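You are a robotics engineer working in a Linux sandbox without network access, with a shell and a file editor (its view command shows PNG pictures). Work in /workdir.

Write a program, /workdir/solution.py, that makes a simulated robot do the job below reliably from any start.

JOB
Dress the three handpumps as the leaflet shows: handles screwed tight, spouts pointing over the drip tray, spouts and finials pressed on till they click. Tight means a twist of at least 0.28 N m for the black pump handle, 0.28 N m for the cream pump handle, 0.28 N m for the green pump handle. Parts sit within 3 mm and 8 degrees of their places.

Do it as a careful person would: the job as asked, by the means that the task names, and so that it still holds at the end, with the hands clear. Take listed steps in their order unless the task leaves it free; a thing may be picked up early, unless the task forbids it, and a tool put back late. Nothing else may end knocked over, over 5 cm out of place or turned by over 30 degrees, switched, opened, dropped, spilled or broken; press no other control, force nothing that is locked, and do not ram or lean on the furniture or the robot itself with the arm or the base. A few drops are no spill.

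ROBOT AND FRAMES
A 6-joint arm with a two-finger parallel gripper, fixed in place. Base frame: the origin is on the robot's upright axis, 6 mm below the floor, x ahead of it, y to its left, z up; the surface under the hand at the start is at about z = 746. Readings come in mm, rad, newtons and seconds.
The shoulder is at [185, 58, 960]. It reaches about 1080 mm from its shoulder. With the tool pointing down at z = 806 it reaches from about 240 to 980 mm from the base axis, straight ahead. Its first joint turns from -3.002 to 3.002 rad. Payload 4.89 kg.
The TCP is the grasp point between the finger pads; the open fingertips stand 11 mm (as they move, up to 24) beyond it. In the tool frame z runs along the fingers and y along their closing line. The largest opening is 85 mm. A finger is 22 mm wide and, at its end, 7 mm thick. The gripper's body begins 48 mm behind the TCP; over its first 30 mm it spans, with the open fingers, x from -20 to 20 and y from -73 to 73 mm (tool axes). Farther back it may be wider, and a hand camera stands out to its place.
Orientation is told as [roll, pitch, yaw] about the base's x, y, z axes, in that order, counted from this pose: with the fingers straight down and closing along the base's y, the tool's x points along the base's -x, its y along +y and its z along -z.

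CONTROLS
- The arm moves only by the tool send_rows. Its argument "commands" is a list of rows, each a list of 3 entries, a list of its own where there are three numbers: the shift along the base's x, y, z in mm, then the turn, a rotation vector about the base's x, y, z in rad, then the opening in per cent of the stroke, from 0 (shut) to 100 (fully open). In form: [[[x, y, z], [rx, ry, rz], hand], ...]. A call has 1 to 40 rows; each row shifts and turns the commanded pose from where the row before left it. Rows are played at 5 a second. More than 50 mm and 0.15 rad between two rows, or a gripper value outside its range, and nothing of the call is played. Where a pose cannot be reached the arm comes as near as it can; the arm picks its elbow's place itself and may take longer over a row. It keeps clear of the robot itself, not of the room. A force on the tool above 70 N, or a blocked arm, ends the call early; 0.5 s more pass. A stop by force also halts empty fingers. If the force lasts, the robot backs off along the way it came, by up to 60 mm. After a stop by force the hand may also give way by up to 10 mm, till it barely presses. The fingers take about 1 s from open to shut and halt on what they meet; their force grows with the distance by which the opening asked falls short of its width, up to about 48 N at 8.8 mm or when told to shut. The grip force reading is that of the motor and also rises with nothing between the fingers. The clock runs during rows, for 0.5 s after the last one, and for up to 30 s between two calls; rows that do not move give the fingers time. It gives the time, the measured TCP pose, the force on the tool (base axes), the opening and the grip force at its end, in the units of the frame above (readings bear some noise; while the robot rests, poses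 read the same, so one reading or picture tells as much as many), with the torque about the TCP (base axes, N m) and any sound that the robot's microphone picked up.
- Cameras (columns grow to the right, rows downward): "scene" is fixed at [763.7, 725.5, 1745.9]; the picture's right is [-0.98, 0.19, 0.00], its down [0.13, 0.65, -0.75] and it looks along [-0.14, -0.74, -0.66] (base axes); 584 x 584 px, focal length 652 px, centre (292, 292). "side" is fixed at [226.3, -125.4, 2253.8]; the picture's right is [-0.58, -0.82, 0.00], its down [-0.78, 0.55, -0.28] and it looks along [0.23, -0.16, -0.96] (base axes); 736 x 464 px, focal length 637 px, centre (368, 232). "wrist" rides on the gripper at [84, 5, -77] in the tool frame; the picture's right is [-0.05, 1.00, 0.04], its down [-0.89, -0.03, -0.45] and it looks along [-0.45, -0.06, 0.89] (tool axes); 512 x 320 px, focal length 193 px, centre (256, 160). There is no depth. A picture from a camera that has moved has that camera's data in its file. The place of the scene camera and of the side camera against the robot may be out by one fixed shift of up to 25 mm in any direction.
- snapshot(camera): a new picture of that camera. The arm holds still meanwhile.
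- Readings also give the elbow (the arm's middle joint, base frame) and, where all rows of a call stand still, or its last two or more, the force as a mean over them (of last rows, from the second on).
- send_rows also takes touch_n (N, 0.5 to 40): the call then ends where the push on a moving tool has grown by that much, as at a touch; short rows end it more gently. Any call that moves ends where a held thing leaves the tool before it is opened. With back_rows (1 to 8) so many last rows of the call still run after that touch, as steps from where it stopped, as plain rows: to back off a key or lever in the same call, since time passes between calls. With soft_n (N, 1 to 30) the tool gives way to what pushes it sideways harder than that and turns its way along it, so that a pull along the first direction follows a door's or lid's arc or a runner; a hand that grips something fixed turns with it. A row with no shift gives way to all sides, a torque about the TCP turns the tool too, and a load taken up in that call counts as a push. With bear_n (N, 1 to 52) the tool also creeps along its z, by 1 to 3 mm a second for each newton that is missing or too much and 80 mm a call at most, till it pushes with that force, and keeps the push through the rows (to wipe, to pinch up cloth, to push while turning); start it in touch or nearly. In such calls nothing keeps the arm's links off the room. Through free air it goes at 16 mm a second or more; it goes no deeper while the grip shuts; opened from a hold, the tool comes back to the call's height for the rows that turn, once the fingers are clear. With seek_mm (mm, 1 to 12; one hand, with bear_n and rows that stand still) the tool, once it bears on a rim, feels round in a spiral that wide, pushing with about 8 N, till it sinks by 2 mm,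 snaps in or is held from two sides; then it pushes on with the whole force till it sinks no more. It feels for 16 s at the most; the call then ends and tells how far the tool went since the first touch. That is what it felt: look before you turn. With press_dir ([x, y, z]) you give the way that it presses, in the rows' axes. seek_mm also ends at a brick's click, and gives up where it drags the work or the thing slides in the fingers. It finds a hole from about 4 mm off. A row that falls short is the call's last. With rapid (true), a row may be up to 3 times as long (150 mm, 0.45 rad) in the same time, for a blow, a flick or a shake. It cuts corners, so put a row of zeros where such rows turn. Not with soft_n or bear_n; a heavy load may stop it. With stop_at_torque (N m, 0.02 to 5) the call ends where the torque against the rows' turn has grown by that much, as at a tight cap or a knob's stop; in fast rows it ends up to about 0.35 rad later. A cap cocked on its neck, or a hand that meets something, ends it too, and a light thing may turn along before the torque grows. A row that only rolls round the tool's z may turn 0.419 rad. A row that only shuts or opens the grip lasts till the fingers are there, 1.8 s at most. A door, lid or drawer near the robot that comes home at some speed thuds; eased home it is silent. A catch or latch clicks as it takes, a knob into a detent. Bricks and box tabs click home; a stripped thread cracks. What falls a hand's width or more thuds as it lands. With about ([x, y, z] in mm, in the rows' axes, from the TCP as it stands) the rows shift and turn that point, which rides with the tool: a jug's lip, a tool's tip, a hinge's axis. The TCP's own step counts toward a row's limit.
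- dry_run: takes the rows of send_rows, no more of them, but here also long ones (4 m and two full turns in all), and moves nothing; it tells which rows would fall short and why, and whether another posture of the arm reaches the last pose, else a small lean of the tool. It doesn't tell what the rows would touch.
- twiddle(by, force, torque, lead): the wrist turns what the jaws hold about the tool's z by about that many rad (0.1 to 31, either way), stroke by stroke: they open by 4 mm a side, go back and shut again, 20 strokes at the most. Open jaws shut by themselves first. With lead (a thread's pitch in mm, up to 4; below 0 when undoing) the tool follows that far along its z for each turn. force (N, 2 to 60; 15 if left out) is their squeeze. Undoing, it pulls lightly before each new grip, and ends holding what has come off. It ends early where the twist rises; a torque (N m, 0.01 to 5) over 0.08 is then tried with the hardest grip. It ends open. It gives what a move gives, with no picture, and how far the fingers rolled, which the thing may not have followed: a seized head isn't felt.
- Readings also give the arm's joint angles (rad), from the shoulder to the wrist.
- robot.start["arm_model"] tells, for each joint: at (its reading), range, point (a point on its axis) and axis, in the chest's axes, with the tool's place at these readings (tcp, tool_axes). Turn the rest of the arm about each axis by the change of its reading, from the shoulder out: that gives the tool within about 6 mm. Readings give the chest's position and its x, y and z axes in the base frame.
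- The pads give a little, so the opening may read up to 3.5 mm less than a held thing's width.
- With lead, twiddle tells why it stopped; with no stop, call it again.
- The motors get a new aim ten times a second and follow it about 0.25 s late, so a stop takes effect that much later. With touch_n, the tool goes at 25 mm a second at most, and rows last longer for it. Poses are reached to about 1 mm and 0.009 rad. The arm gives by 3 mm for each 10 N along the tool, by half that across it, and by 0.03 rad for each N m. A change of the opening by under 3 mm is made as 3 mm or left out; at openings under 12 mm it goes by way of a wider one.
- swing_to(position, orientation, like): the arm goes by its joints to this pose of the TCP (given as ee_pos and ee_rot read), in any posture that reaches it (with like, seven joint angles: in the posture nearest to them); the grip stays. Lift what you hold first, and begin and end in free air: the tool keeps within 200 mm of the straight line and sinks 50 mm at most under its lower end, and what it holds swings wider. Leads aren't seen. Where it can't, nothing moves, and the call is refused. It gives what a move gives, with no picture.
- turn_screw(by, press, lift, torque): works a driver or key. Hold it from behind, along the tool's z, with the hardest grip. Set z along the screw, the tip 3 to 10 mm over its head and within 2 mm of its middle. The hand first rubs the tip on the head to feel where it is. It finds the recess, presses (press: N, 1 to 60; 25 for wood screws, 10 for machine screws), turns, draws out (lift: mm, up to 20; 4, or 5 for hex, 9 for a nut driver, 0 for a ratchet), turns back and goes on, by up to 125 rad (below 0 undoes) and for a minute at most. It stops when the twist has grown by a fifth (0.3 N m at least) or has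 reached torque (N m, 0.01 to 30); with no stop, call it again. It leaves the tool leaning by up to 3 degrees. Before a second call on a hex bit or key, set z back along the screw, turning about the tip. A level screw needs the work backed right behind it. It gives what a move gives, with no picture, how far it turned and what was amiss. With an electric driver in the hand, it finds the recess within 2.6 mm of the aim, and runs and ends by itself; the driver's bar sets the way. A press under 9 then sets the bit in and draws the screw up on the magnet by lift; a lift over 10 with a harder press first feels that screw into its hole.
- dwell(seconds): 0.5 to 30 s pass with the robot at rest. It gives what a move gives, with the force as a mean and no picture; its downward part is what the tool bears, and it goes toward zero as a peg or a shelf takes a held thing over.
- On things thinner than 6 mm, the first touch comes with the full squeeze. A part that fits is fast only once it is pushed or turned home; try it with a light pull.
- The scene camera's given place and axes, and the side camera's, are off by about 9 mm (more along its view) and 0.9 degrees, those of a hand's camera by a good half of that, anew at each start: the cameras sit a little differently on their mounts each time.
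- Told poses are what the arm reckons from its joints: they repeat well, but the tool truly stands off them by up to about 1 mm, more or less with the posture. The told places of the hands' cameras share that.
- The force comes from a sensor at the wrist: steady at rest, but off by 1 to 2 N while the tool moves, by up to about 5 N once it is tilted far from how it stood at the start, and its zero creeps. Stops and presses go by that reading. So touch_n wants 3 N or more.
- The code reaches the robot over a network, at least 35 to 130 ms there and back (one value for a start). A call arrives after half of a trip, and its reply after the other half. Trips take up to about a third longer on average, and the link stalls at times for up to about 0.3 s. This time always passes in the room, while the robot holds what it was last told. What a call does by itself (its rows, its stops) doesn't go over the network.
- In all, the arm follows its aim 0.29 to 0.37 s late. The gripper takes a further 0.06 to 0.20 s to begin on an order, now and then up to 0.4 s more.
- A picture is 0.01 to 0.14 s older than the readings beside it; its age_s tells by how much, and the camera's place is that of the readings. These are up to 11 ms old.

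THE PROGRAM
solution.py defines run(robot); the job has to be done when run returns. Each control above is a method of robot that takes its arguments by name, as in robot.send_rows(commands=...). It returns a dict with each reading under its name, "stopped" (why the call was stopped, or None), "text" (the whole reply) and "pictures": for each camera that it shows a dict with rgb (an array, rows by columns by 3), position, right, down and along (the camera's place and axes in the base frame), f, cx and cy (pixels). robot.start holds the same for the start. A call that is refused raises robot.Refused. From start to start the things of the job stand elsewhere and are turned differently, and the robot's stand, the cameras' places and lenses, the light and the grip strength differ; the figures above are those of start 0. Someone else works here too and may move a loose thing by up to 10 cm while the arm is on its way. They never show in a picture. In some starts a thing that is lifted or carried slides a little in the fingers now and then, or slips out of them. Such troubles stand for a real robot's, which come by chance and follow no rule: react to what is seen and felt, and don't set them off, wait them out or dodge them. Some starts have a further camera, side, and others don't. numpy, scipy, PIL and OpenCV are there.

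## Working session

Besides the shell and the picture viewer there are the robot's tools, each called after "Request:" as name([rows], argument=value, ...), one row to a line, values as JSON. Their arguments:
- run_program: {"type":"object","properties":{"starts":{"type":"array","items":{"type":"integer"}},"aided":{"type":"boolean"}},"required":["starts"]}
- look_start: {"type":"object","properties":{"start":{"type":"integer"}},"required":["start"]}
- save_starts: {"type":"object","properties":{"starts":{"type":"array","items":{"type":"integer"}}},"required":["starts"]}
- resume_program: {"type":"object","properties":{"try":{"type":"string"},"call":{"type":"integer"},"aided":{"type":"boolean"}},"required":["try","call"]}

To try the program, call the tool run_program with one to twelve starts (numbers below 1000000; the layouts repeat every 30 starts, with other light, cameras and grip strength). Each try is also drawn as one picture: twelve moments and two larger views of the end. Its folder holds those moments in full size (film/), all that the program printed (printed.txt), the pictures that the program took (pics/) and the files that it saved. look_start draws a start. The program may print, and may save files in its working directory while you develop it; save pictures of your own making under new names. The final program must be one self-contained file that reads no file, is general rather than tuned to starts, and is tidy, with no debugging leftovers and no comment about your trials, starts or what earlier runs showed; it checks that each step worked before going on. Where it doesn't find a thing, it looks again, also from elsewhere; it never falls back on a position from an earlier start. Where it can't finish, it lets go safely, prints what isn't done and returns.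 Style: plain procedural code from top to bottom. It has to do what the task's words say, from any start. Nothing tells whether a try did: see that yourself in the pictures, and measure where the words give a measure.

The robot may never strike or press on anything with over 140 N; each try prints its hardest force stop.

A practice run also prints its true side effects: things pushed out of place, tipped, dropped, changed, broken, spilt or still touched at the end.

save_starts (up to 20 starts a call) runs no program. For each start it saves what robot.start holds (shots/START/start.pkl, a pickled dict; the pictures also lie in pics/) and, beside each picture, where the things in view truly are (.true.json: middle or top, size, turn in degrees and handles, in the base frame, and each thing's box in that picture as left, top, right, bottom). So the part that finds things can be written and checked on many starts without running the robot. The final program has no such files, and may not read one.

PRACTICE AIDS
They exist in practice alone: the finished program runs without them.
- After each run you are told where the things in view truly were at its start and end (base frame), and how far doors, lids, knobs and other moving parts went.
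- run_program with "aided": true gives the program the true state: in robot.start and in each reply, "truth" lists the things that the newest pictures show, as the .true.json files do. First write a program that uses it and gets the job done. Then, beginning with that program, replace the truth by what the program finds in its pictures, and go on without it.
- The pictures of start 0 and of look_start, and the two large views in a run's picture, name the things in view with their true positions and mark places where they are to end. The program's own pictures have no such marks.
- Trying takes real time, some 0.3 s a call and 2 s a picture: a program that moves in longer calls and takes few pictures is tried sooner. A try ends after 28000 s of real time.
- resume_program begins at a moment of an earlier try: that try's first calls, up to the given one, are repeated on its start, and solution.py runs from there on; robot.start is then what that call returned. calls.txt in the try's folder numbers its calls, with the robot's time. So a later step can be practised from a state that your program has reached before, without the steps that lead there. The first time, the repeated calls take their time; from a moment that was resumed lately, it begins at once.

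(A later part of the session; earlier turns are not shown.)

View /workdir/v/a.png

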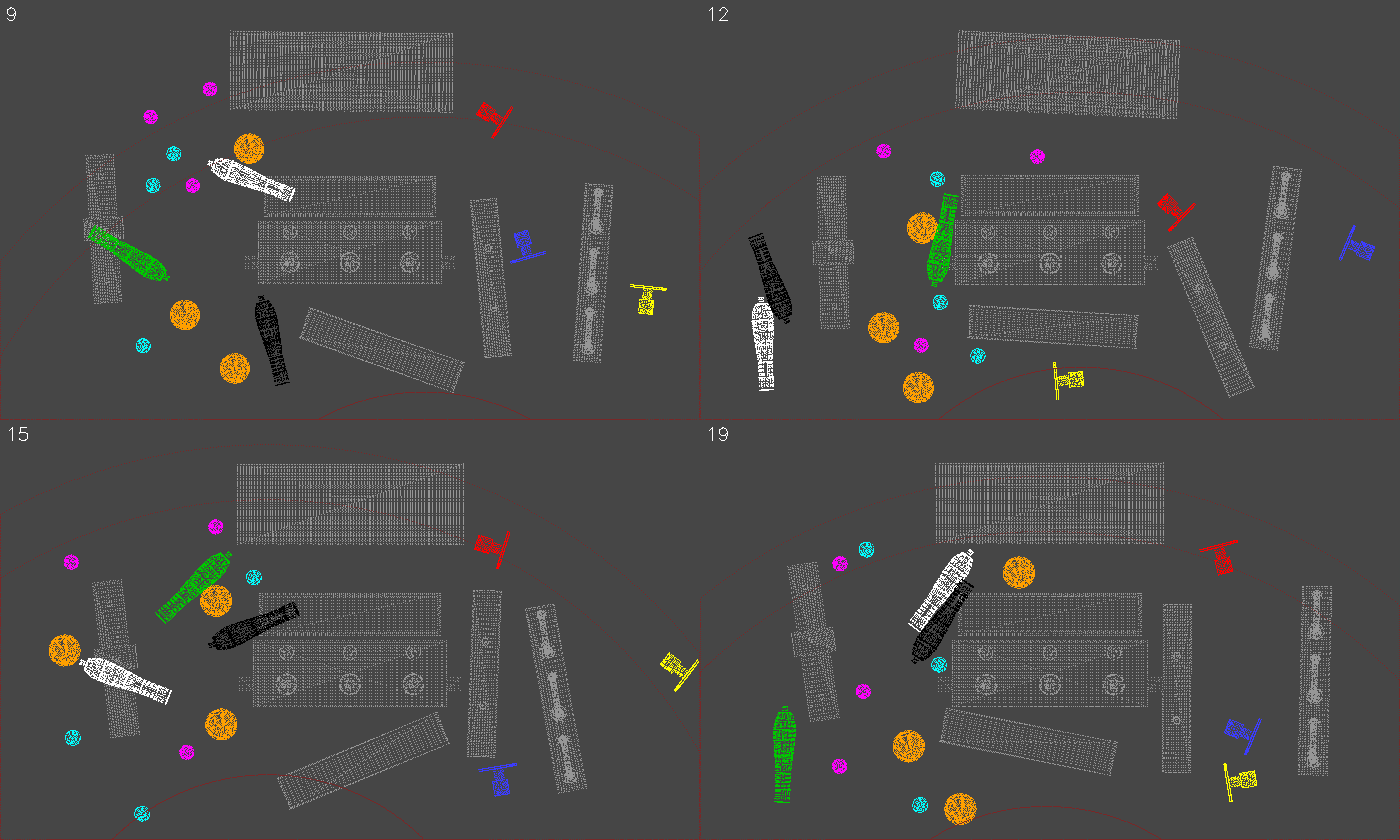

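```bash
cd /workdir && wc -l src/*.py dev.py off.py && cat src/a_shapes.py src/b_fit.py
```

```text
  182 src/a_shapes.py
  236 src/b_fit.py
  212 src/c_find.py
  170 src/d_arm.py
   66 src/e_travel.py
  111 src/f_survey.py
  203 src/g_plan.py
  232 src/h_work.py
   77 dev.py
   46 off.py
 1535 total
"""Dress the three handpumps as the leaflet shows.

Every thing is a set of convex solids whose outline is fitted to the hand camera's pictures.
Grips and paths are chosen against these models. Lengths are in mm, poses are 4 x 4 matrices.
"""
import itertools

import cv2
import numpy as np
from scipy.spatial import ConvexHull, cKDTree
from scipy.spatial.transform import Rotation

X, Y, Z = np.eye(3)
DEG = np.pi / 180
PUMPS = (-110, 0, 110)
PEGS = (-95, 0, 95)


# ---------------------------------------------------------------- poses

def unit(v):
    return v / (np.linalg.norm(v, axis=-1, keepdims=True) + 1e-12)


def turn(rotvec):
    return Rotation.from_rotvec(rotvec).as_matrix()


def turn_between(a, b):
    """The rotation vector that takes pose a to pose b."""
    return Rotation.from_matrix(b[:3, :3] @ a[:3, :3].T).as_rotvec()


def pose(at=(0, 0, 0), rot=np.eye(3)):
    out = np.eye(4)
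    out[:3, :3], out[:3, 3] = rot, at
    return out


def inverse(p):
    return pose(-p[:3, 3] @ p[:3, :3], p[:3, :3].T)


def carry(p, points):
    return np.asarray(points, float) @ p[:3, :3].T + p[:3, 3]


def shifted(p, by):
    return pose(p[:3, 3] + by, p[:3, :3])


def turned(p, rotvec, about):
    rot = turn(rotvec)
    return pose(about - rot @ about, rot) @ p


def rolled(p, angle):
    return p @ pose(rot=turn(Z * angle))


def at_height(p, height):
    return shifted(p, Z * (height - p[2, 3]))


def distance(a, b):
    return np.linalg.norm(a[:3, 3] - b[:3, 3])


def heading(v):
    return np.arctan2(v[1], v[0])


def wrap(angle):
    return (angle + np.pi) % (2 * np.pi) - np.pi


# ---------------------------------------------------------------- shapes

def box(colour, xs, ys, zs):
    return colour, np.array(list(itertools.product(xs, ys, zs)), float), True


def lathe(colour, profile, x=0, y=0, creased=True):
    """A round solid from (radius, height) pairs."""
    a = np.arange(24) * np.pi / 12
    return colour, np.vstack([np.c_[x + r * np.cos(a), y + r * np.sin(a), z + 0 * a] for r, z in profile]), creased


def tube(colour, radius, path):
    """Solids along a path in the y-z plane, given as (y, z, bend) points."""
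    a = np.arange(12) * np.pi / 6
    rings = [np.c_[np.cos(a), np.sin(a) * np.cos(b), -np.sin(a) * np.sin(b)] * radius + [0, y, z] for y, z, b in path]
    return [(colour, np.vstack(pair), False) for pair in zip(rings, rings[1:])]


def walls(colour, x, y, thick, zs, y0=0):
    return ([box(colour, (-x, x), (y0 + k * y, y0 + k * (y - thick)), zs) for k in (-1, 1)]
            + [box(colour, (k * x, k * (x - thick)), (y0 - y, y0 + y), zs) for k in (-1, 1)])


def solids_of(kind, colour):
    """The solids of a thing at its nominal size, standing on z = 0."""
    if kind == "plinth":
        out = [box("varnish", (-167.7, 167.7), (-38.3, 75.3), (0.7, 27)), box("varnish", (-156, 156), (85, 156.5), (0, 4))]
        out += walls("varnish", 156.7, 36, 5.5, (0, 14), 120.8)
        for x in PUMPS:
            out += [lathe("brass", [(17.8, 28), (17.9, 71.5), (16, 73.3)], x), box("steel", (x - 6.5, x + 6.5), (-6.5, 6.5), (72.5, 89)),
                    lathe("steel", [(4.9, 89), (4.9, 133)], x), lathe("brass", [(11.8, 28), (12, 48)], x, 55),
                    lathe("hole", [(5, 47.9), (5, 48.1)], x, 55)]
        return out + [box("brass", (k * 167, k * 191), (-11.7, 11.7), (0, 3)) for k in (-1, 1)]
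    if kind == "spout rack":
        return [box("wood", (-136.5, 187.5), (-25, 25), (0, 12))] + [lathe("wood", [(13, 12), (13, 32)], x) for x in PUMPS]
    if kind == "peg board":
        return ([box("wood", (-135, 135), (-25, 25), (0, 12)), box("wood", (-20, 20), (-35.5, 35.5), (0, 12))]
                + [lathe("wood", [(4.2, 12), (4, 30)], x) for x in PEGS])
    if kind == "leaflet":
        sheet = [(x, y + d, z) for x in (-233.5, 233.5) for y, z in ((0, 0), (166, 289)) for d in (0, 2)]
        return [("paper", np.array(sheet, float), True)]
    if kind == "tray":
        return [box("steel", (-149, 149), (-28, 28), (0, 2))] + walls("steel", 150, 29, 2, (0, 21.7))
    if kind == "grid":
        return [box("black", (-144, 144), (-24, 24), (0, 15))] + [lathe("black", [(5.5, 15), (6.5, 29.5)], x) for x in (-55, 55)]
    if kind == "spout":
        arch = [(32 - 32 * np.cos(b), 131 + 32 * np.sin(b), b) for b in np.linspace(0, np.pi, 11)]
        nut = np.array([(10 * np.sin(a), 10 * np.cos(a), z) for a in np.arange(6) * np.pi / 3 for z in (18, 36)])
        return (tube("steel", 5, [(0, 36, 0)] + arch + [(64, 85, np.pi)])
                + [lathe("steel", [(4.5, 0), (4.5, 18)]), ("steel", nut, True), lathe("black", [(5.5, 65), (7.5, 69), (7.5, 85)], 0, 64)])
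    if kind == "collar":
        return [lathe("brass", [(27, 0), (27, 9)]), lathe("brass", [(27, 9), (22.5, 16)]), lathe("hole", [(18.7, 15.9), (18.7, 16.1)])]
    if kind == "ferrule":
        return [lathe("brass", [(12.8, 0), (12.8, 27.7)]), lathe("hole", [(5.4, 27.8), (5.4, 28)])]
    if kind == "finial":
        return [lathe("brass", [(12.3, 0), (12.3, 12), (11.6, 17), (9.5, 22.5), (6, 27), (2, 29)])]
    if kind == "clip":
        edge = [(16, 0), (33, 20), (33, 62), (20, 74)]
        plate = np.array([(k * x, y, z) for x, z in edge for k in (-1, 1) for y in (-37.3, -33.7)], float)
        return [(colour, plate, True), box("brass", (-12.7, 12.7), (-12.7, 12.7), (0, 16)),
                box("hole", (-7.2, 7.2), (-7.2, 7.2), (15.9, 16.1)), box("brass", (-8, 8), (-34, -12.7), (0, 3.5))]
    return [lathe("brass", [(12.8, 0), (12.8, 22)]), lathe(colour, [(12, 22), (12.6, 50)], creased=False),
            lathe(colour, [(12.6, 50), (15.2, 78)], creased=False), lathe("brass", [(15.5, 78), (15.7, 80)]),
            lathe(colour, [(15.4, 80), (17.9, 106), (19, 126), (17, 139), (11.5, 153.5)]), lathe("brass", [(19.2, 124), (19.2, 126)]),
            lathe("brass", [(4.3, 153.5), (4.3, 164.5)]), lathe("hole", [(5.3, -0.1), (5.3, 0.1)])]


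def edge_samples(corners, hull, creased, step):
    """Rows of (point, direction, the normals of both faces, is a crease) along a solid's edges."""
    face, k = np.nonzero(hull.neighbors > np.arange(len(hull.neighbors))[:, None])
    n1, n2 = hull.equations[face, :3], hull.equations[hull.neighbors[face, k], :3]
    a, b = corners[hull.simplices[face, (k + 1) % 3]], corners[hull.simplices[face, (k + 2) % 3]]
    flat, length = (n1 * n2).sum(1), np.linalg.norm(b - a, axis=1)
    count = np.maximum(1, np.round(length / step)).astype(int) * ((flat < 0.9999) & (length > 0.6) & (creased | (flat > 0.7)))
    i = np.repeat(np.arange(len(count)), count)
    t = (np.arange(len(i)) - (np.cumsum(count) - count)[i] + 0.5) / count[i]
    return np.c_[a[i] + (b - a)[i] * t[:, None], (b - a)[i] / count[i, None], n1[i], n2[i], flat[i] < 0.7]


def skin_samples(corners, hull, step):
    """Points on a solid's surface, about a step apart."""
    points = []
    for a, b, c in corners[hull.simplices]:
        n = int(max(np.linalg.norm(b - a), np.linalg.norm(c - a), np.linalg.norm(c - b)) / step * 1.5) + 1
        u, v = np.nonzero(np.add.outer(np.arange(n + 1), np.arange(n + 1)) <= n)
        points.append(a + np.outer(u / n, b - a) + np.outer(v / n, c - a))
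    points = np.vstack([corners] + points)
    return points[np.unique(np.floor(points / step).astype(int) @ [1, 1000, 1000000], return_index=True)[1]]


def make_shape(kind, colour):
    solids = solids_of(kind, colour)
    hulls = [ConvexHull(corners) for _, corners, _ in solids]
    corners = np.vstack([s[1] for s in solids])
    centre = (corners.min(0) + corners.max(0)) / 2
    radius = np.linalg.norm(corners - centre, axis=1).max()
    planes = [np.unique(h.equations.round(5), axis=0) for h in hulls]
    edges = [edge_samples(s[1], h, s[2], 2 + radius / 60) for s, h in zip(solids, hulls)]
    skin = [skin_samples(s[1], h, 2.5 + radius / 80) for s, h in zip(solids, hulls)]
    for i, k in itertools.combinations(range(len(solids)), 2):
        skin[i] = skin[i][(skin[i] @ planes[k][:, :3].T + planes[k][:, 3]).max(1) > 0.15]
    return dict(corners=corners, middle=centre, radius=radius, edges=np.vstack(edges), skin=np.vstack(skin),
                paint=np.repeat([s[0] for s in solids], [len(points) for points in skin]),
                inner=np.vstack([points + 2 * unit(s[1].mean(0) - points) for s, points in zip(solids, skin)]),
                planes=np.vstack(planes).astype(np.float32), first=np.cumsum([0] + [len(p) for p in planes[:-1]]))


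# ---------------------------------------------------------------- fitting outlines to pictures

WORLD = dict(table=0.0, size=1.0, things=[], shapes={}, views=[], mount=np.eye(4), grey=np.ones(3))

# The logarithms of red over green, of green over blue and of the brightness; then how widely each of them varies.
PAINTS = dict(brass=(0.25, 0.85, 4.5, 0.14, 0.4, 0.9), wood=(0.42, 0.6, 4.8, 0.13, 0.25, 0.5),
              varnish=(0.45, 0.15, 4.1, 0.25, 0.2, 0.5), steel=(0, 0, 5.0, 0.08, 0.1, 0.7), paper=(0, 0, 5.45, 0.08, 0.1, 0.2),
              black=(0, 0, 3.8, 0.1, 0.12, 0.55), cream=(0.02, 0.1, 5.3, 0.06, 0.08, 0.3), green=(-0.7, 0.45, 4.2, 0.35, 0.3, 0.7),
              red=(1.0, 0, 4.2, 0.35, 0.3, 0.7), blue=(-0.4, -0.6, 4.2, 0.3, 0.3, 0.7), yellow=(0.15, 1.1, 4.7, 0.15, 0.4, 0.6))


def make_thing(kind, colour=None, at=None):
    if (kind, colour) not in WORLD["shapes"]:
        WORLD["shapes"][kind, colour] = make_shape(kind, colour)
    return dict(kind=kind, colour=colour, shape=WORLD["shapes"][kind, colour], pose=at, views=[])


def name(thing):
    return " ".join(filter(None, (thing["colour"], thing["kind"])))


def size(thing):
    """All things but the leaflet are larger or smaller by one common factor."""
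    return thing.get("size", WORLD["size"])


def spot(thing, points):
    """Points of a thing's nominal shape in the base frame."""
    return carry(thing["pose"], np.asarray(points) * size(thing))


def middle(thing):
    return spot(thing, thing["shape"]["middle"])


def skin(thing):
    return spot(thing, thing["shape"]["skin"])


def neighbours(thing):
    return [t for t in WORLD["things"] if t is not thing and t["pose"] is not None]


def depth_in(thing, points):
    """How deep the points lie in a thing; below zero outside it."""
    shape = thing["shape"]
    local = carry(inverse(thing["pose"]), points) / size(thing)
    return -np.maximum.reduceat(shape["planes"][:, :3] @ local.T + shape["planes"][:, 3:], shape["first"]).min(0)


def camera(view):
    return view["told"] @ WORLD["mount"]


def project(view, points):
    """Pixels and depths of points."""
    local = carry(inverse(camera(view)), points)
    return local[..., :2] * (view["f"] / np.maximum(local[..., 2:], 1.0)) + view["centre"], local[..., 2]


def sample(image, pixels):
    """Values of an image at a grid of pixels; zero outside."""
    return cv2.remap(image, np.clip(pixels, -9, 9999).astype(np.float32), None, cv2.INTER_LINEAR)


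def gradients(rgb):
    """Slopes of brightness and of two hues, relative to the light there."""
    mixed = rgb @ np.array([[0.3, 0.9, -0.55], [0.55, 0, 1.1], [0.15, -0.9, -0.55]], np.float32)
    mixed = cv2.GaussianBlur(mixed, (0, 0), 0.6)
    light = 8 * (cv2.blur(mixed[..., 0], (19, 19))[..., None] + 30)
    return cv2.Sobel(mixed, -1, 1, 0) / light, cv2.Sobel(mixed, -1, 0, 1) / light


def make_view(picture):
    axes = Rotation.from_matrix(np.stack([picture["right"], picture["down"], picture["along"]], 1)).as_matrix()
    rgb = np.asarray(picture["rgb"], np.float32)
    return dict(rgb=rgb, slopes=gradients(rgb), told=pose(picture["position"], axes), f=picture["f"],
                centre=np.array([picture["cx"], picture["cy"]]) - 0.5,
                free=np.pad(np.ones(np.array(rgb.shape[:2]) - 8, np.float32), 4))


def likeness(rgb, paint):
    """How well colours suit a paint, from 0 to 1."""
    if paint == "hole":
        return 1 - likeness(rgb, "brass")
    tones = np.log(rgb / WORLD["grey"] + 8) @ np.array([[1, 0, 1 / 3], [-1, 1, 1 / 3], [0, -1, 1 / 3]])
    off = (((tones - PAINTS[paint][:3]) / PAINTS[paint][3:]) ** 2).sum(-1)
    return (1 / (1 + (off / 4) ** 3)).astype(np.float32)


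def hidden_by(thing, eye, points):
    """Which points the thing hides from the eye."""
    back, shape = inverse(thing["pose"]), thing["shape"]
    eye, points = carry(back, eye) / size(thing), carry(back, points) / size(thing)
    normals = shape["planes"][:, :3]
    rate = normals @ (points - eye).T.astype(np.float32) + np.float32(1e-6)
    t = -(normals @ eye + shape["planes"][:, 3] + 0.3).astype(np.float32)[:, None] / rate
    enter = np.maximum.reduceat(np.where(rate < 0, t, 0), shape["first"])
    leave = np.minimum.reduceat(np.where(rate > 0, t, 1), shape["first"])
    return (np.maximum(enter, 0) < np.minimum(leave, 1)).any(0)


def in_sight(view, points, things):
    """Indices of the points that a picture shows, with these things in the way."""
    eye = camera(view)[:3, 3]
    pixels, depth = project(view, points)
    index = np.flatnonzero((sample(view["free"], pixels[None])[0] > 0.99) & (depth > 10))
    rays = unit(points - eye)
    for thing in things:
        to = middle(thing) - eye
        near = index[to @ to - (rays[index] @ to) ** 2 < (thing["shape"]["radius"] * size(thing)) ** 2]
        if len(near):
            index = np.setdiff1d(index, near[hidden_by(thing, eye, points[near])], assume_unique=True)
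    return index


def contour(thing, eye):
    """Indices of the edge samples that bound the thing, or are creases, as seen from the eye."""
    edges = thing["shape"]["edges"]
    sight = carry(inverse(thing["pose"]), eye) / size(thing) - edges[:, :3]
    a, b = (sight * edges[:, 6:9]).sum(1) > 0, (sight * edges[:, 9:12]).sum(1) > 0
    return np.flatnonzero((a != b) | (a & b & (edges[:, 12] > 0)))


def outline(thing, view, others):
    """Indices of the thing's edge samples that a picture should show."""
    index = contour(thing, camera(view)[:3, 3])
    return index[in_sight(view, spot(thing, thing["shape"]["edges"][index, :3]), [thing] + others)]


def edge_offsets(thing, view, index, reach):
    """For outline samples: the points, how their pixels move with them, the way to the nearest edge, its clarity, their weight."""
    edges = thing["shape"]["edges"][index]
    points = spot(thing, edges[:, :3])
    pixels, depth = project(view, points)
    along = project(view, spot(thing, edges[:, :3] + edges[:, 3:6]))[0] - pixels
    normal = unit(along)[:, ::-1] * [1, -1]
    steps = np.arange(-int(2 * reach) - 2, int(2 * reach) + 3) / 2
    gx, gy = (sample(image, pixels[:, None] + steps[:, None] * normal[:, None]) for image in view["slopes"])
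    nx, ny = normal[:, 0, None, None].astype(np.float32), normal[:, 1, None, None].astype(np.float32)
    across = np.linalg.norm(gx * nx + gy * ny, axis=2)
    clear = np.maximum(across - np.linalg.norm(gx * ny - gy * nx, axis=2), 0)
    peak = (across[:, 1:-1] >= across[:, :-2]) & (across[:, 1:-1] > across[:, 2:])
    merit = peak * np.sqrt(clear[:, 1:-1]) * np.exp(-(steps[1:-1] / reach) ** 2)
    rows, best = np.arange(len(index)), merit.argmax(1) + 1
    low, top, high = across[rows, best - 1], across[rows, best], across[rows, best + 1]
    offset = steps[best] + np.clip(0.25 * (high - low) / np.maximum(2 * top - low - high, 1e-6), -0.3, 0.3)
    clarity = clear[rows, best] ** 2 * peak[rows, best - 1]
    slant = -(normal * (pixels - view["centre"])).sum(1)
    slope = (np.c_[normal * view["f"], slant] / depth[:, None]) @ camera(view)[:3, :3].T
    length = np.minimum(np.linalg.norm(along, axis=1), 3) / (1 + (0.9 * view["f"] / depth) ** 3)
    return points, slope, offset, clarity / (clarity + 0.04 ** 2), length


def robust_step(jacobian, offset, weight, scale, sigma, so_far):
    """A least-squares step that discounts outliers and stays within about sigma of where the fit began."""
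    step = np.zeros(len(sigma))
    for _ in range(4):
        w = weight / (1 + ((offset - jacobian @ step) / scale) ** 2)
        step = np.linalg.solve(jacobian.T @ (jacobian * w[:, None]) + np.diag(sigma ** -2),
                               jacobian.T @ (w * offset) - so_far / sigma ** 2)
    return step


def fit(thing, views, slack, reaches=(5, 4, 3, 2, 1.5), frame=None):
    """Move a thing till its outline lies on the pictures' edges. Slack is (mm, mm, mm, deg, deg, deg) in the frame's axes."""
    frame = pose(middle(thing)) if frame is None else frame
    axes, centre, begin = frame[:3, :3], frame[:3, 3], thing["pose"]
    sigma, moved = np.maximum(slack, 1e-3) * [1, 1, 1, DEG, DEG, DEG], np.zeros(6)
    for n, reach in enumerate(reaches):
        if n % 3 == 0:
            shown = [(view, outline(thing, view, neighbours(thing))) for view in views]
        found = [edge_offsets(thing, view, index, reach) for view, index in shown if len(index) > 4]
        if not found:
            return
        points, slope, offset, clarity, length = (np.concatenate(a) for a in zip(*found))
        jacobian = np.c_[slope @ axes, np.cross(points - centre - axes @ moved[:3], slope) @ axes]
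        moved += robust_step(jacobian, offset, clarity * length / reach, reach / 3, sigma, moved)
        thing["pose"] = shifted(turned(begin, axes @ moved[3:], centre), axes @ moved[:3])


def calibrate(things, views, reaches):
    """Fit the camera's seat on the hand, the table's height, the common size and the places of standing things together."""
    sigma = np.array([4, 4, 4, 0.008, 0.008, 0.008, 10, 0.05] + [10, 10, 0.1] * len(things))
    for reach in reaches:
        rows = []
        for (k, thing), view in itertools.product(enumerate(things), views):
            index, eye = outline(thing, view, neighbours(thing)), camera(view)
            if len(index) > 4:
                points, slope, offset, clarity, length = edge_offsets(thing, view, index, reach)
                arm, own = points - thing["pose"][:3, 3], np.zeros((len(index), 3 * len(things)))
                own[:, 3 * k:3 * k + 3] = np.c_[slope[:, :2], np.cross(arm, slope)[:, 2]]
                rows.append(np.c_[offset, clarity * length / reach, -slope @ eye[:3, :3], np.cross(slope, points - eye[:3, 3]) @ eye[:3, :3],
                                  slope[:, 2], (slope * arm).sum(1), own])
        rows = np.vstack(rows)
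        so_far = np.r_[WORLD["mount"][:3, 3], turn_between(pose(), WORLD["mount"]), np.zeros(len(sigma) - 6)]
        step = robust_step(rows[:, 2:], rows[:, 0], rows[:, 1] / 50, reach / 3, sigma, so_far)
        WORLD.update(mount=WORLD["mount"] @ pose(step[:3], turn(step[3:6])), table=WORLD["table"] + step[6], size=WORLD["size"] * (1 + step[7]))
        for thing, (dx, dy, spin) in zip(things, step[8:].reshape(-1, 3)):
            thing["pose"] = shifted(turned(thing["pose"], Z * spin, thing["pose"][:3, 3]), [dx, dy, step[6]])


def thinned(rows, count):
    """An even choice of at most so many rows."""
    return rows[np.unique((np.arange(count) * 0.618034 % 1 * len(rows)).astype(int))] if len(rows) > count else rows


def edge_match(thing, views, reach=2):
    """The share of the thing's outline that lies on an edge."""
    good = total = 0.0
    for view in views:
        index = outline(thing, view, neighbours(thing))
        if len(index) > 4:
            _, _, offset, clarity, length = edge_offsets(thing, view, index, reach)
            good += (length * clarity * np.exp(-(offset / (0.6 * reach)) ** 2)).sum()
            total += length.sum()
    return good / (total + 6)


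def paint_match(thing, views):
    """The share of the thing's surface that has the right colour."""
    shape, good, total = thing["shape"], 0.0, 0
    chosen = thinned(np.arange(len(shape["skin"])), 200)
    for view in views:
        index = chosen[in_sight(view, spot(thing, shape["skin"][chosen]), [thing] + neighbours(thing))]
        for paint in set(shape["paint"][index]):
            points = spot(thing, shape["inner"][index[shape["paint"][index] == paint]])
            good += likeness(sample(view["rgb"], project(view, points)[0][None]), paint).sum()
        total += len(index)
    return good / (total + 5)


def match(thing, views, reach=2):
    return edge_match(thing, views, reach) * np.sqrt(paint_match(thing, views))
```

```bash
cd /workdir && cat src/d_arm.py src/e_travel.py src/f_survey.py
```

```text
# ---------------------------------------------------------------- the arm and the hand

ARM = dict(robot=None, tool=None, aim=None, width=85.0, opening=85.0, force=None, clicked=False, held=None, grip=None)


def learn_arm(robot):
    model, chest = robot.start["arm_model"], np.array(robot.start["chest position"])
    p, side = np.array(model["point"]), np.array(model["axis"][1])
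    flat = p - np.outer(p @ side, side)
    ARM.update(robot=robot, base=chest + p[0], side=(p[5] - p[0]) @ side, limits=np.delete(model["range"], 2, 0),
               upper=np.linalg.norm(flat[3] - flat[1]), fore=np.linalg.norm(flat[4] - flat[3]),
               crank=abs((p[6] - p[5]) @ model["axis"][5]), hand=(model["tcp"] - p[5]) @ model["axis"][6])
    note(robot.start)
    ARM["camera"] = inverse(ARM["tool"]) @ make_view(robot.start["pictures"]["wrist"])["told"]


def radius_of(points):
    return np.linalg.norm(points[..., :2] - ARM["base"][:2], axis=-1)


def posture(tool):
    """The joint angles for a pose, how much more the arm could stretch, and points from the wrist to the elbow."""
    z = tool[:3, 2]
    wrist = tool[:3, 3] - ARM["hand"] * z - ARM["base"]
    pan = heading(wrist) - np.arcsin(min(ARM["side"] / np.hypot(wrist[0], wrist[1]), 1))
    out, side = np.array([np.cos(pan), np.sin(pan), 0]), np.array([-np.sin(pan), np.cos(pan), 0])
    crank = unit(Z * (z @ out) - out * z[2])
    end = wrist - ARM["crank"] * crank
    a, b, span = ARM["upper"], ARM["fore"], np.hypot(end @ out, end[2])
    bend = np.arccos(np.clip((span ** 2 - a ** 2 - b ** 2) / (2 * a * b), -1, 1))
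    lift = np.arctan2(end @ out, end[2]) - np.arctan2(b * np.sin(bend), a + b * np.cos(bend))
    angles = np.array([pan, lift, bend, lift + bend + np.arctan2(crank[2], crank @ out), np.arccos(np.clip(z @ side, -1, 1)),
                       np.arctan2(crank @ tool[:3, 1], -crank @ tool[:3, 0])])
    elbow = a * (np.sin(lift) * out + np.cos(lift) * Z)
    return angles, a + b - span, ARM["base"] + np.array([wrist, end - 20 * crank, end - (ARM["side"] + 10) * side, elbow])


def reachable(tool, spare=1.0):
    """Whether the arm gets to a pose, with this share of the usual margins to its limits and to its own body."""
    angles, stretch, links = posture(tool)
    margins = np.r_[angles - ARM["limits"][:, 0], ARM["limits"][:, 1] - angles, 1.97 - abs(angles[0]), angles[3] - 0.4,
                    1.32 - abs(angles[4] - np.pi / 2), stretch / 100, (radius_of(links[0]) - 220) / 200]
    return margins.min() > 0.02 + 0.08 * spare


def fingertip(width):
    """How far the fingertips stand beyond the TCP."""
    return 24 - 13.2 * (max(width - 8, 0) / 77) ** 2.4


def hand_boxes(width):
    """The half of the hand at y > 0: rows of middle, half sizes and turn about x, in the tool frame."""
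    h, tip = width / 2, fingertip(width)
    rows = [(0, h + 3.5, tip - 19, 11, 3.5, 19, 0), (0, h + 10, tip - 22, 7.5, 3, 16, 0)]
    joints = np.array([(13, -77), (h + 6.5, tip - 44), (h + 25, tip - 46), (min(55 + h / 3, 62), -62 - 0.56 * h)])
    for a, b, half in zip(joints, joints[1:], (19.5, 14, 14)):
        rows.append((0, *(a + b) / 2, half, np.linalg.norm(b - a) / 2 + 5, 6.5, heading(b - a)))
    return np.array(rows + [(0, 0, -75, 16, 19, 26.5, 0), (0, 0, -85, 22, 50, 16, 0), (-42, 0, -103, 12, 20, 19, 0),
                            (83, 0, -96, 18, 16, 20, 0), (52, 0, -115, 16, 7, 12, 0)])


def hand_corners(width):
    rows = hand_boxes(width)
    signs = np.array(list(itertools.product((-1, 1), repeat=3)))
    half = np.array([r[:3] + (signs * r[3:6]) @ turn(X * r[6]).T for r in rows])
    return np.stack([half, half * [1, -1, 1]], 1)


def hand_gaps(tool, width, cloud):
    """The gap between each box of the hand and the points; the last entry is that of the wrist and the forearm."""
    local = (cloud - tool[:3, 3]) @ tool[:3, :3]
    arm = np.hypot(np.maximum(np.hypot(local[:, 0], local[:, 1]) - 39, 0), np.maximum(np.abs(local[:, 2] + 200) - 102, 0)).min(initial=99)
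    links = posture(tool)[2]
    high = cloud[cloud[:, 2] > links[:, 2].min() - 100]
    for a, b in zip(links, links[1:]):
        t = np.clip((high - a) @ (b - a) / ((b - a) @ (b - a)), 0, 1)
        arm = min(arm, np.linalg.norm(high - a - np.outer(t, b - a), axis=1).min(initial=999) - 55)
    arm = min(arm, links[:, 2].min() - WORLD["table"] - 60)
    x, y, z = local[(np.abs(local - [22, 0, -50]) < [115, 110, 115]).all(1)].astype(np.float32).T
    cx, cy, cz, hx, hy, hz, a = hand_boxes(width).astype(np.float32).T[..., None]
    y, z = np.abs(y) - cy, z - cz
    dx, dy, dz = np.abs(x - cx) - hx, np.abs(y * np.cos(a) + z * np.sin(a)) - hy, np.abs(z * np.cos(a) - y * np.sin(a)) - hz
    gaps = (np.sqrt(np.maximum(dx, 0) ** 2 + np.maximum(dy, 0) ** 2 + np.maximum(dz, 0) ** 2)
            + np.minimum(np.maximum(np.maximum(dx, dy), dz), 0))
    return np.append(gaps.min(1, initial=35), arm)


def hand_pose(at, facing, lean=0.0):
    """The tool pointing down, its camera looking toward a heading, and the fingers leaning that way."""
    return pose(at, turn(Z * facing) @ turn(-Y * lean) @ np.diag([-1.0, 1.0, -1.0]))


def note(reply):
    """Take in the readings of a reply."""
    tool = pose(reply["ee_pos"], Rotation.from_euler("xyz", reply["ee_rot"]).as_matrix() @ np.diag([-1.0, 1.0, -1.0]))
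    ARM.update(tool=tool, aim=tool, width=reply["grip_width"], force=np.array(reply["ft_force"]))
    ARM["clicked"] |= any(sound in str(reply.get("heard")) for sound in ("snap", "click"))
    if ARM["held"] is not None:
        ARM["held"]["pose"] = tool @ ARM["grip"]
        if "left the tool" in str(reply["stopped"]) or ARM["width"] < ARM["held"]["gripped"] - 12:
            thing, ARM["held"] = ARM["held"], None
            raise RuntimeError(f"the {name(thing)} slipped out of the fingers")
    return reply


def route(a, b, step=45):
    """Poses from a to b, one for each row, that go round the robot and keep the last joint within its range."""
    roll_a, roll_b = posture(a)[0][5], posture(b)[0][5]
    count = int(distance(a, b) / step) + 1
    while True:
        poses = [a]
        for t in np.arange(1, count + 1) / count:
            blend = a + t * (b - a)
            z = unit(blend[:3, 2])
            x = unit(np.cross(poses[-1][:3, 1], z))
            p = at_radius(pose(blend[:3, 3], np.stack([x, np.cross(z, x), z], 1)), radius_of(a[:3, 3]) * (1 - t) + radius_of(b[:3, 3]) * t)
            poses.append(rolled(p, roll_a + t * (roll_b - roll_a) - posture(p)[0][5]))
        excess = max(max(distance(p, q) / step, np.linalg.norm(turn_between(p, q)) / 0.145) for p, q in zip(poses, poses[1:]))
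        if excess <= 1 or count > 200:
            return poses[1:]
        count = int(count * excess) + 1


def at_radius(p, radius):
    return shifted(p, (p[:3, 3] - ARM["base"]) * [1, 1, 0] * (radius / radius_of(p[:3, 3]) - 1))


def play(poses, **options):
    """Send the tool through the poses. Gives the reason if it was stopped."""
    for k in range(0, len(poses), 40):
        chain = [ARM["aim"]] + poses[k:k + 40]
        rows = [[(q[:3, 3] - p[:3, 3]).round(3).tolist(), turn_between(p, q).round(5).tolist(), float(min(ARM["opening"] / 0.85, 100))]
                for p, q in zip(chain, chain[1:])]
        stopped = note(ARM["robot"].send_rows(commands=rows, **options))["stopped"]
        if stopped or "bear_n" in options:
            return stopped
        if distance(ARM["tool"], chain[-1]) > 6 + 0.6 * np.linalg.norm(ARM["force"]):
            return "fell short"
        ARM["aim"] = chain[-1]
    return None


def move(target, step, **options):
    return play(route(ARM["aim"], target, step) + [target], **options)


def trim(target):
    """In free air, take out what is left between the measured pose and the target."""
    for _ in range(2):
        ARM["aim"] = ARM["tool"]
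        if np.hypot(*(ARM["tool"] - target)[:2, 3]) > 0.6 or distance(ARM["tool"], target) > 1:
            move(target, 5, touch_n=6)


def jaws(opening):
    ARM["opening"] = opening
    play([ARM["aim"]] * 2)


def snap():
    """A picture from the hand's camera, with the fingers masked."""
    view = make_view(ARM["robot"].snapshot(camera="wrist")["pictures"]["wrist"])
    mask = np.zeros(view["free"].shape, np.uint8)
    for corners in hand_corners(ARM["width"])[:5].reshape(-1, 8, 3):
        pixels = project(view, carry(ARM["tool"], corners))[0]
        cv2.fillConvexPoly(mask, cv2.convexHull(pixels.round().astype(np.int32)), 1)
    view["free"][cv2.dilate(mask, np.ones((7, 7))) > 0] = 0
    return view


# ---------------------------------------------------------------- travelling over the table

def cells(points):
    return tuple(np.clip(points[:, :2] / 5 + 260, 0, 519).astype(int).T)


def scenery(things):
    """The things' surface points, and a map of the heights at which they are safely passed over."""
    cloud = np.vstack([skin(thing) for thing in things])
    relief = np.full((520, 520), WORLD["table"] + 65)
    np.maximum.at(relief, cells(cloud), cloud[:, 2])
    return dict(cloud=cloud, relief=25 + cv2.dilate(relief, cv2.getStructuringElement(cv2.MORPH_ELLIPSE, (13, 13))))


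def hand_points(width):
    """Points on the hand and the wrist, in the tool frame."""
    corners = hand_corners(width).reshape(-1, 8, 3)
    wrist = lathe(None, [(39, z) for z in (-98, -140, -180, -220)])[1][::3]
    return np.vstack([*corners, *(corners[:, [0, 1, 4, 5]] + corners[:, [2, 3, 6, 7]]) / 2, wrist])


def overhead(tool, points, scene):
    """The pose raised till the arm, and these points that ride with the tool, clear everything below them."""
    for _ in range(2):
        links = posture(tool)[2]
        spine = np.vstack([np.linspace(a, b, n) for a, b, n in zip(links, links[1:], (3, 4, 9))])
        body = np.vstack([carry(tool, points)] + [spine + 25 * side - 40 * Z for side in (X, -X, Y, -Y)])
        tool = shifted(tool, Z * max((scene["relief"][cells(body)] - body[:, 2]).max(), 0))
    return tool


def flight(start, target, points, scene):
    """A way that goes straight up and then over everything to above the target; None if it is out of reach."""
    low = [at_height(p, min(start[2, 3], target[2, 3])) for p in (start, target)]
    vias = [at_radius(p, np.clip(radius_of(p[:3, 3]), 560, 700)) for p in low]
    for stops in (low, [low[0], vias[0], low[1]], [low[0], vias[1], low[1]], [low[0], *vias, low[1]]):
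        poses = low[:1] + [p for a, b in zip(stops, stops[1:]) for p in route(a, b, 32)]
        needs = np.array([overhead(p, points, scene)[2, 3] for p in [start] + poses[1:-1] + [target]])
        ridge = np.minimum(np.maximum.accumulate(needs), np.maximum.accumulate(needs[::-1])[::-1])
        apart = np.abs(np.subtract.outer(np.arange(len(poses)), np.arange(len(poses))))
        poses = [at_height(p, h) for p, h in zip(poses, (ridge - 34 * np.maximum(apart - 1, 0)).max(1))]
        if all(reachable(p, 0) for p in poses):
            return route(start, poses[0], 30) + poses + route(poses[-1], at_height(target, needs[-1]), 30)
    return None


def travel(target):
    """Bring the hand and its load above the target. Tells whether there is a way."""
    points = [hand_points(ARM["width"]), hand_points(ARM["opening"])]
    if ARM["held"] is not None:
        points.append(carry(inverse(ARM["tool"]), thinned(skin(ARM["held"]), 300)))
    poses = flight(ARM["aim"], target, np.vstack(points), scenery(neighbours(ARM["held"])))
    stopped = poses and play(poses + poses[-1:])
    if stopped:
        raise RuntimeError(f"the arm did not get through ({stopped})")
    return poses is not None


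def picture_of(at, facing, lean, span):
    """Look at a place from this side, lean and distance. Gives a list of one picture, or of none if that is out of reach."""
    tool = hand_pose((0, 0, 0), facing, lean * DEG)
    eye = tool @ ARM["camera"]
    tool = shifted(tool, at - carry(eye, Z * span))
    return [snap()] if travel(at_radius(tool, np.clip(radius_of(tool[:3, 3]), 380, 760))) else []


# ---------------------------------------------------------------- surveying the table

CLIPS = ("red", "blue", "yellow")
HANDLES = ("black", "cream", "green")
SEARCH_ORDER = (["spout rack"], ["spout"], ["grid"], ["tray"], ["handle"], ["peg board"], ["clip"], ["collar"], ["ferrule", "finial"])


def sweep():
    """Two rows of pictures from high above the table, taken with the hand facing opposite ways."""
    scene = ARM["robot"].start["pictures"]["scene"]
    eye, along = np.array(scene["position"]), np.array(scene["along"])
    bearing, height = heading(eye + along * (WORLD["table"] - eye[2]) / along[2] - ARM["base"]), WORLD["table"] + 365
    ARM["opening"], rows = 85, ([], [])
    move(at_height(ARM["aim"], height), 45)
    for views, radius, way, count in zip(rows, (720, 500), (1, -1), (7, 5)):
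        limits = np.arcsin(ARM["side"] / radius) + [-1.78, 1.78]
        for b in np.linspace(*np.clip(bearing + way * np.array([-50, 50]) * DEG, *limits), count):
            at = [*(ARM["base"][:2] + radius * np.array([np.cos(b), np.sin(b)])), height]
            move(hand_pose(at, b + way * 90 * DEG, -15 * DEG), 45)
            views.append(snap())
    return rows


def balance_white(views):
    """The fingers are a neutral grey, so they give the camera's colour cast."""
    masked = np.array([view["rgb"][views[0]["free"] == 0] for view in views])
    brightest = masked.sum(2).max(0)
    grey = masked[:, brightest < np.median(brightest)].mean((0, 1))
    WORLD["grey"] = grey / grey.mean()


def things_of(*kinds):
    return [thing for thing in WORLD["things"] if thing["kind"] in kinds]


def find_everything(out, back):
    kinds = ["plinth", "leaflet", "spout rack", "peg board", "tray", "grid"] + ["spout", "collar", "ferrule", "finial"] * 3
    WORLD["things"] = ([make_thing(kind) for kind in kinds] + [make_thing("clip", colour) for colour in CLIPS]
                       + [make_thing("handle", colour) for colour in HANDLES])
    plinth, leaflet, rack = WORLD["things"][:3]
    balance_white(out + back)
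    find_plinth(plinth, out, back)
    find_leaflet(leaflet, plinth, out + back)
    chart = whole_chart(out + back)
    search([rack], chart, 0.25)
    if rack["pose"] is not None:
        find_spouts(things_of("spout"), rack, out + back)
    for group in SEARCH_ORDER[2:]:
        search(things_of(*group), chart, 0.3)


def measure_closely(plinth, views):
    """Close, slanted pictures of the plinth tell exactly how the camera sits and how high the table is."""
    at, back, close = spot(plinth, (0, 50, 50)), heading(plinth["pose"][:3, 1]), []
    for side, lean, span in ((-90, -25, 260), (-70, 30, 300), (0, 35, 270), (70, 30, 300), (90, -25, 260)):
        close += picture_of(at, back + side * DEG, lean, span)
    table = WORLD["table"]
    calibrate([plinth], views + close, (6, 5, 4, 4, 3, 3, 2, 2, 1.5, 1.5))
    for thing in neighbours(plinth):
        thing["pose"] = shifted(thing["pose"], Z * (WORLD["table"] - table))
        settle(thing, best_views(views + close, middle(thing), 6))
    feet = [middle(thing) for thing in neighbours(None)]
    WORLD["border"] = ConvexHull(np.array(feet)[:, :2]).equations


def review(views, chart, seats):
    """Check the loose things against fresh pictures, and search for those that are no longer where they were."""
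    hints = []
    for thing in neighbours(None):
        inside = (middle(thing)[:2] - chart["low"]) / CELL
        if thing["kind"] not in ("plinth", "leaflet") and not thing.get("mounted") and (inside > 15).all() and (inside < np.array(chart["shape"]) - 15).all():
            near = best_views(views, middle(thing), 5)
            settle(thing, near)
            thing["score"] = match(thing, near)
            if thing["score"] < 0.5:
                hints.append(dict(thing))
                thing["pose"] = None
    missing = [thing for thing in WORLD["things"] if thing["pose"] is None]
    for group in SEARCH_ORDER:
        things = [thing for thing in missing if thing["kind"] in group]
        rack = things_of("spout rack")[0]
        if things and "spout" in group and rack["pose"] is not None:
            feet = [*cups(rack)] + [seat["pose"][:3, 3] for seat in seats if seat["kind"] == "spout"]
            hints += [dict(things[0], pose=standing_spout(things[0], foot, views)[1]) for foot in feet]
        search(things, chart, 0.35, True, [dict(hint) for hint in hints + seats if any(hint["shape"] is thing["shape"] for thing in things)])


def look_again(thing, seats):
    """Look for a thing from several sides where it was last known, and if need be all over the table."""
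    if thing["pose"] is not None:
        at = np.r_[middle(thing)[:2], WORLD["table"] + 20]
        views = []
        for side, lean in ((-90, -10), (0, 0), (90, -10)):
            views += picture_of(at, heading(at - ARM["base"]) + side * DEG, lean, 340)
        if views:
            review(views, chart_round(views, at, 240), seats)
    if any(other["pose"] is None for other in WORLD["things"]):
        views = sum(sweep(), [])
        review(views, whole_chart(views), seats)


def list_seats(plinth, clips, handles):
    """The parts as they are to sit on the plinth, in the leaflet's order."""
    places = [("tray", None, (0, 120.8, 4)), ("grid", None, (0, 120.8, 6))]
    plain = (None,) * 3
    for kind, colours, y, z in (("spout", plain, 55, 30.5), ("collar", plain, 0, 28), ("clip", clips, 0, 73),
                                ("ferrule", plain, 0, 89.5), ("handle", handles, 0, 118.5), ("finial", plain, 0, 273.4)):
        places += [(kind, colour, (x, y, z)) for colour, x in zip(colours, PUMPS)]
    return [dict(make_thing(kind, colour, pose(spot(plinth, at), plinth["pose"][:3, :3])), place=at) for kind, colour, at in places]
```

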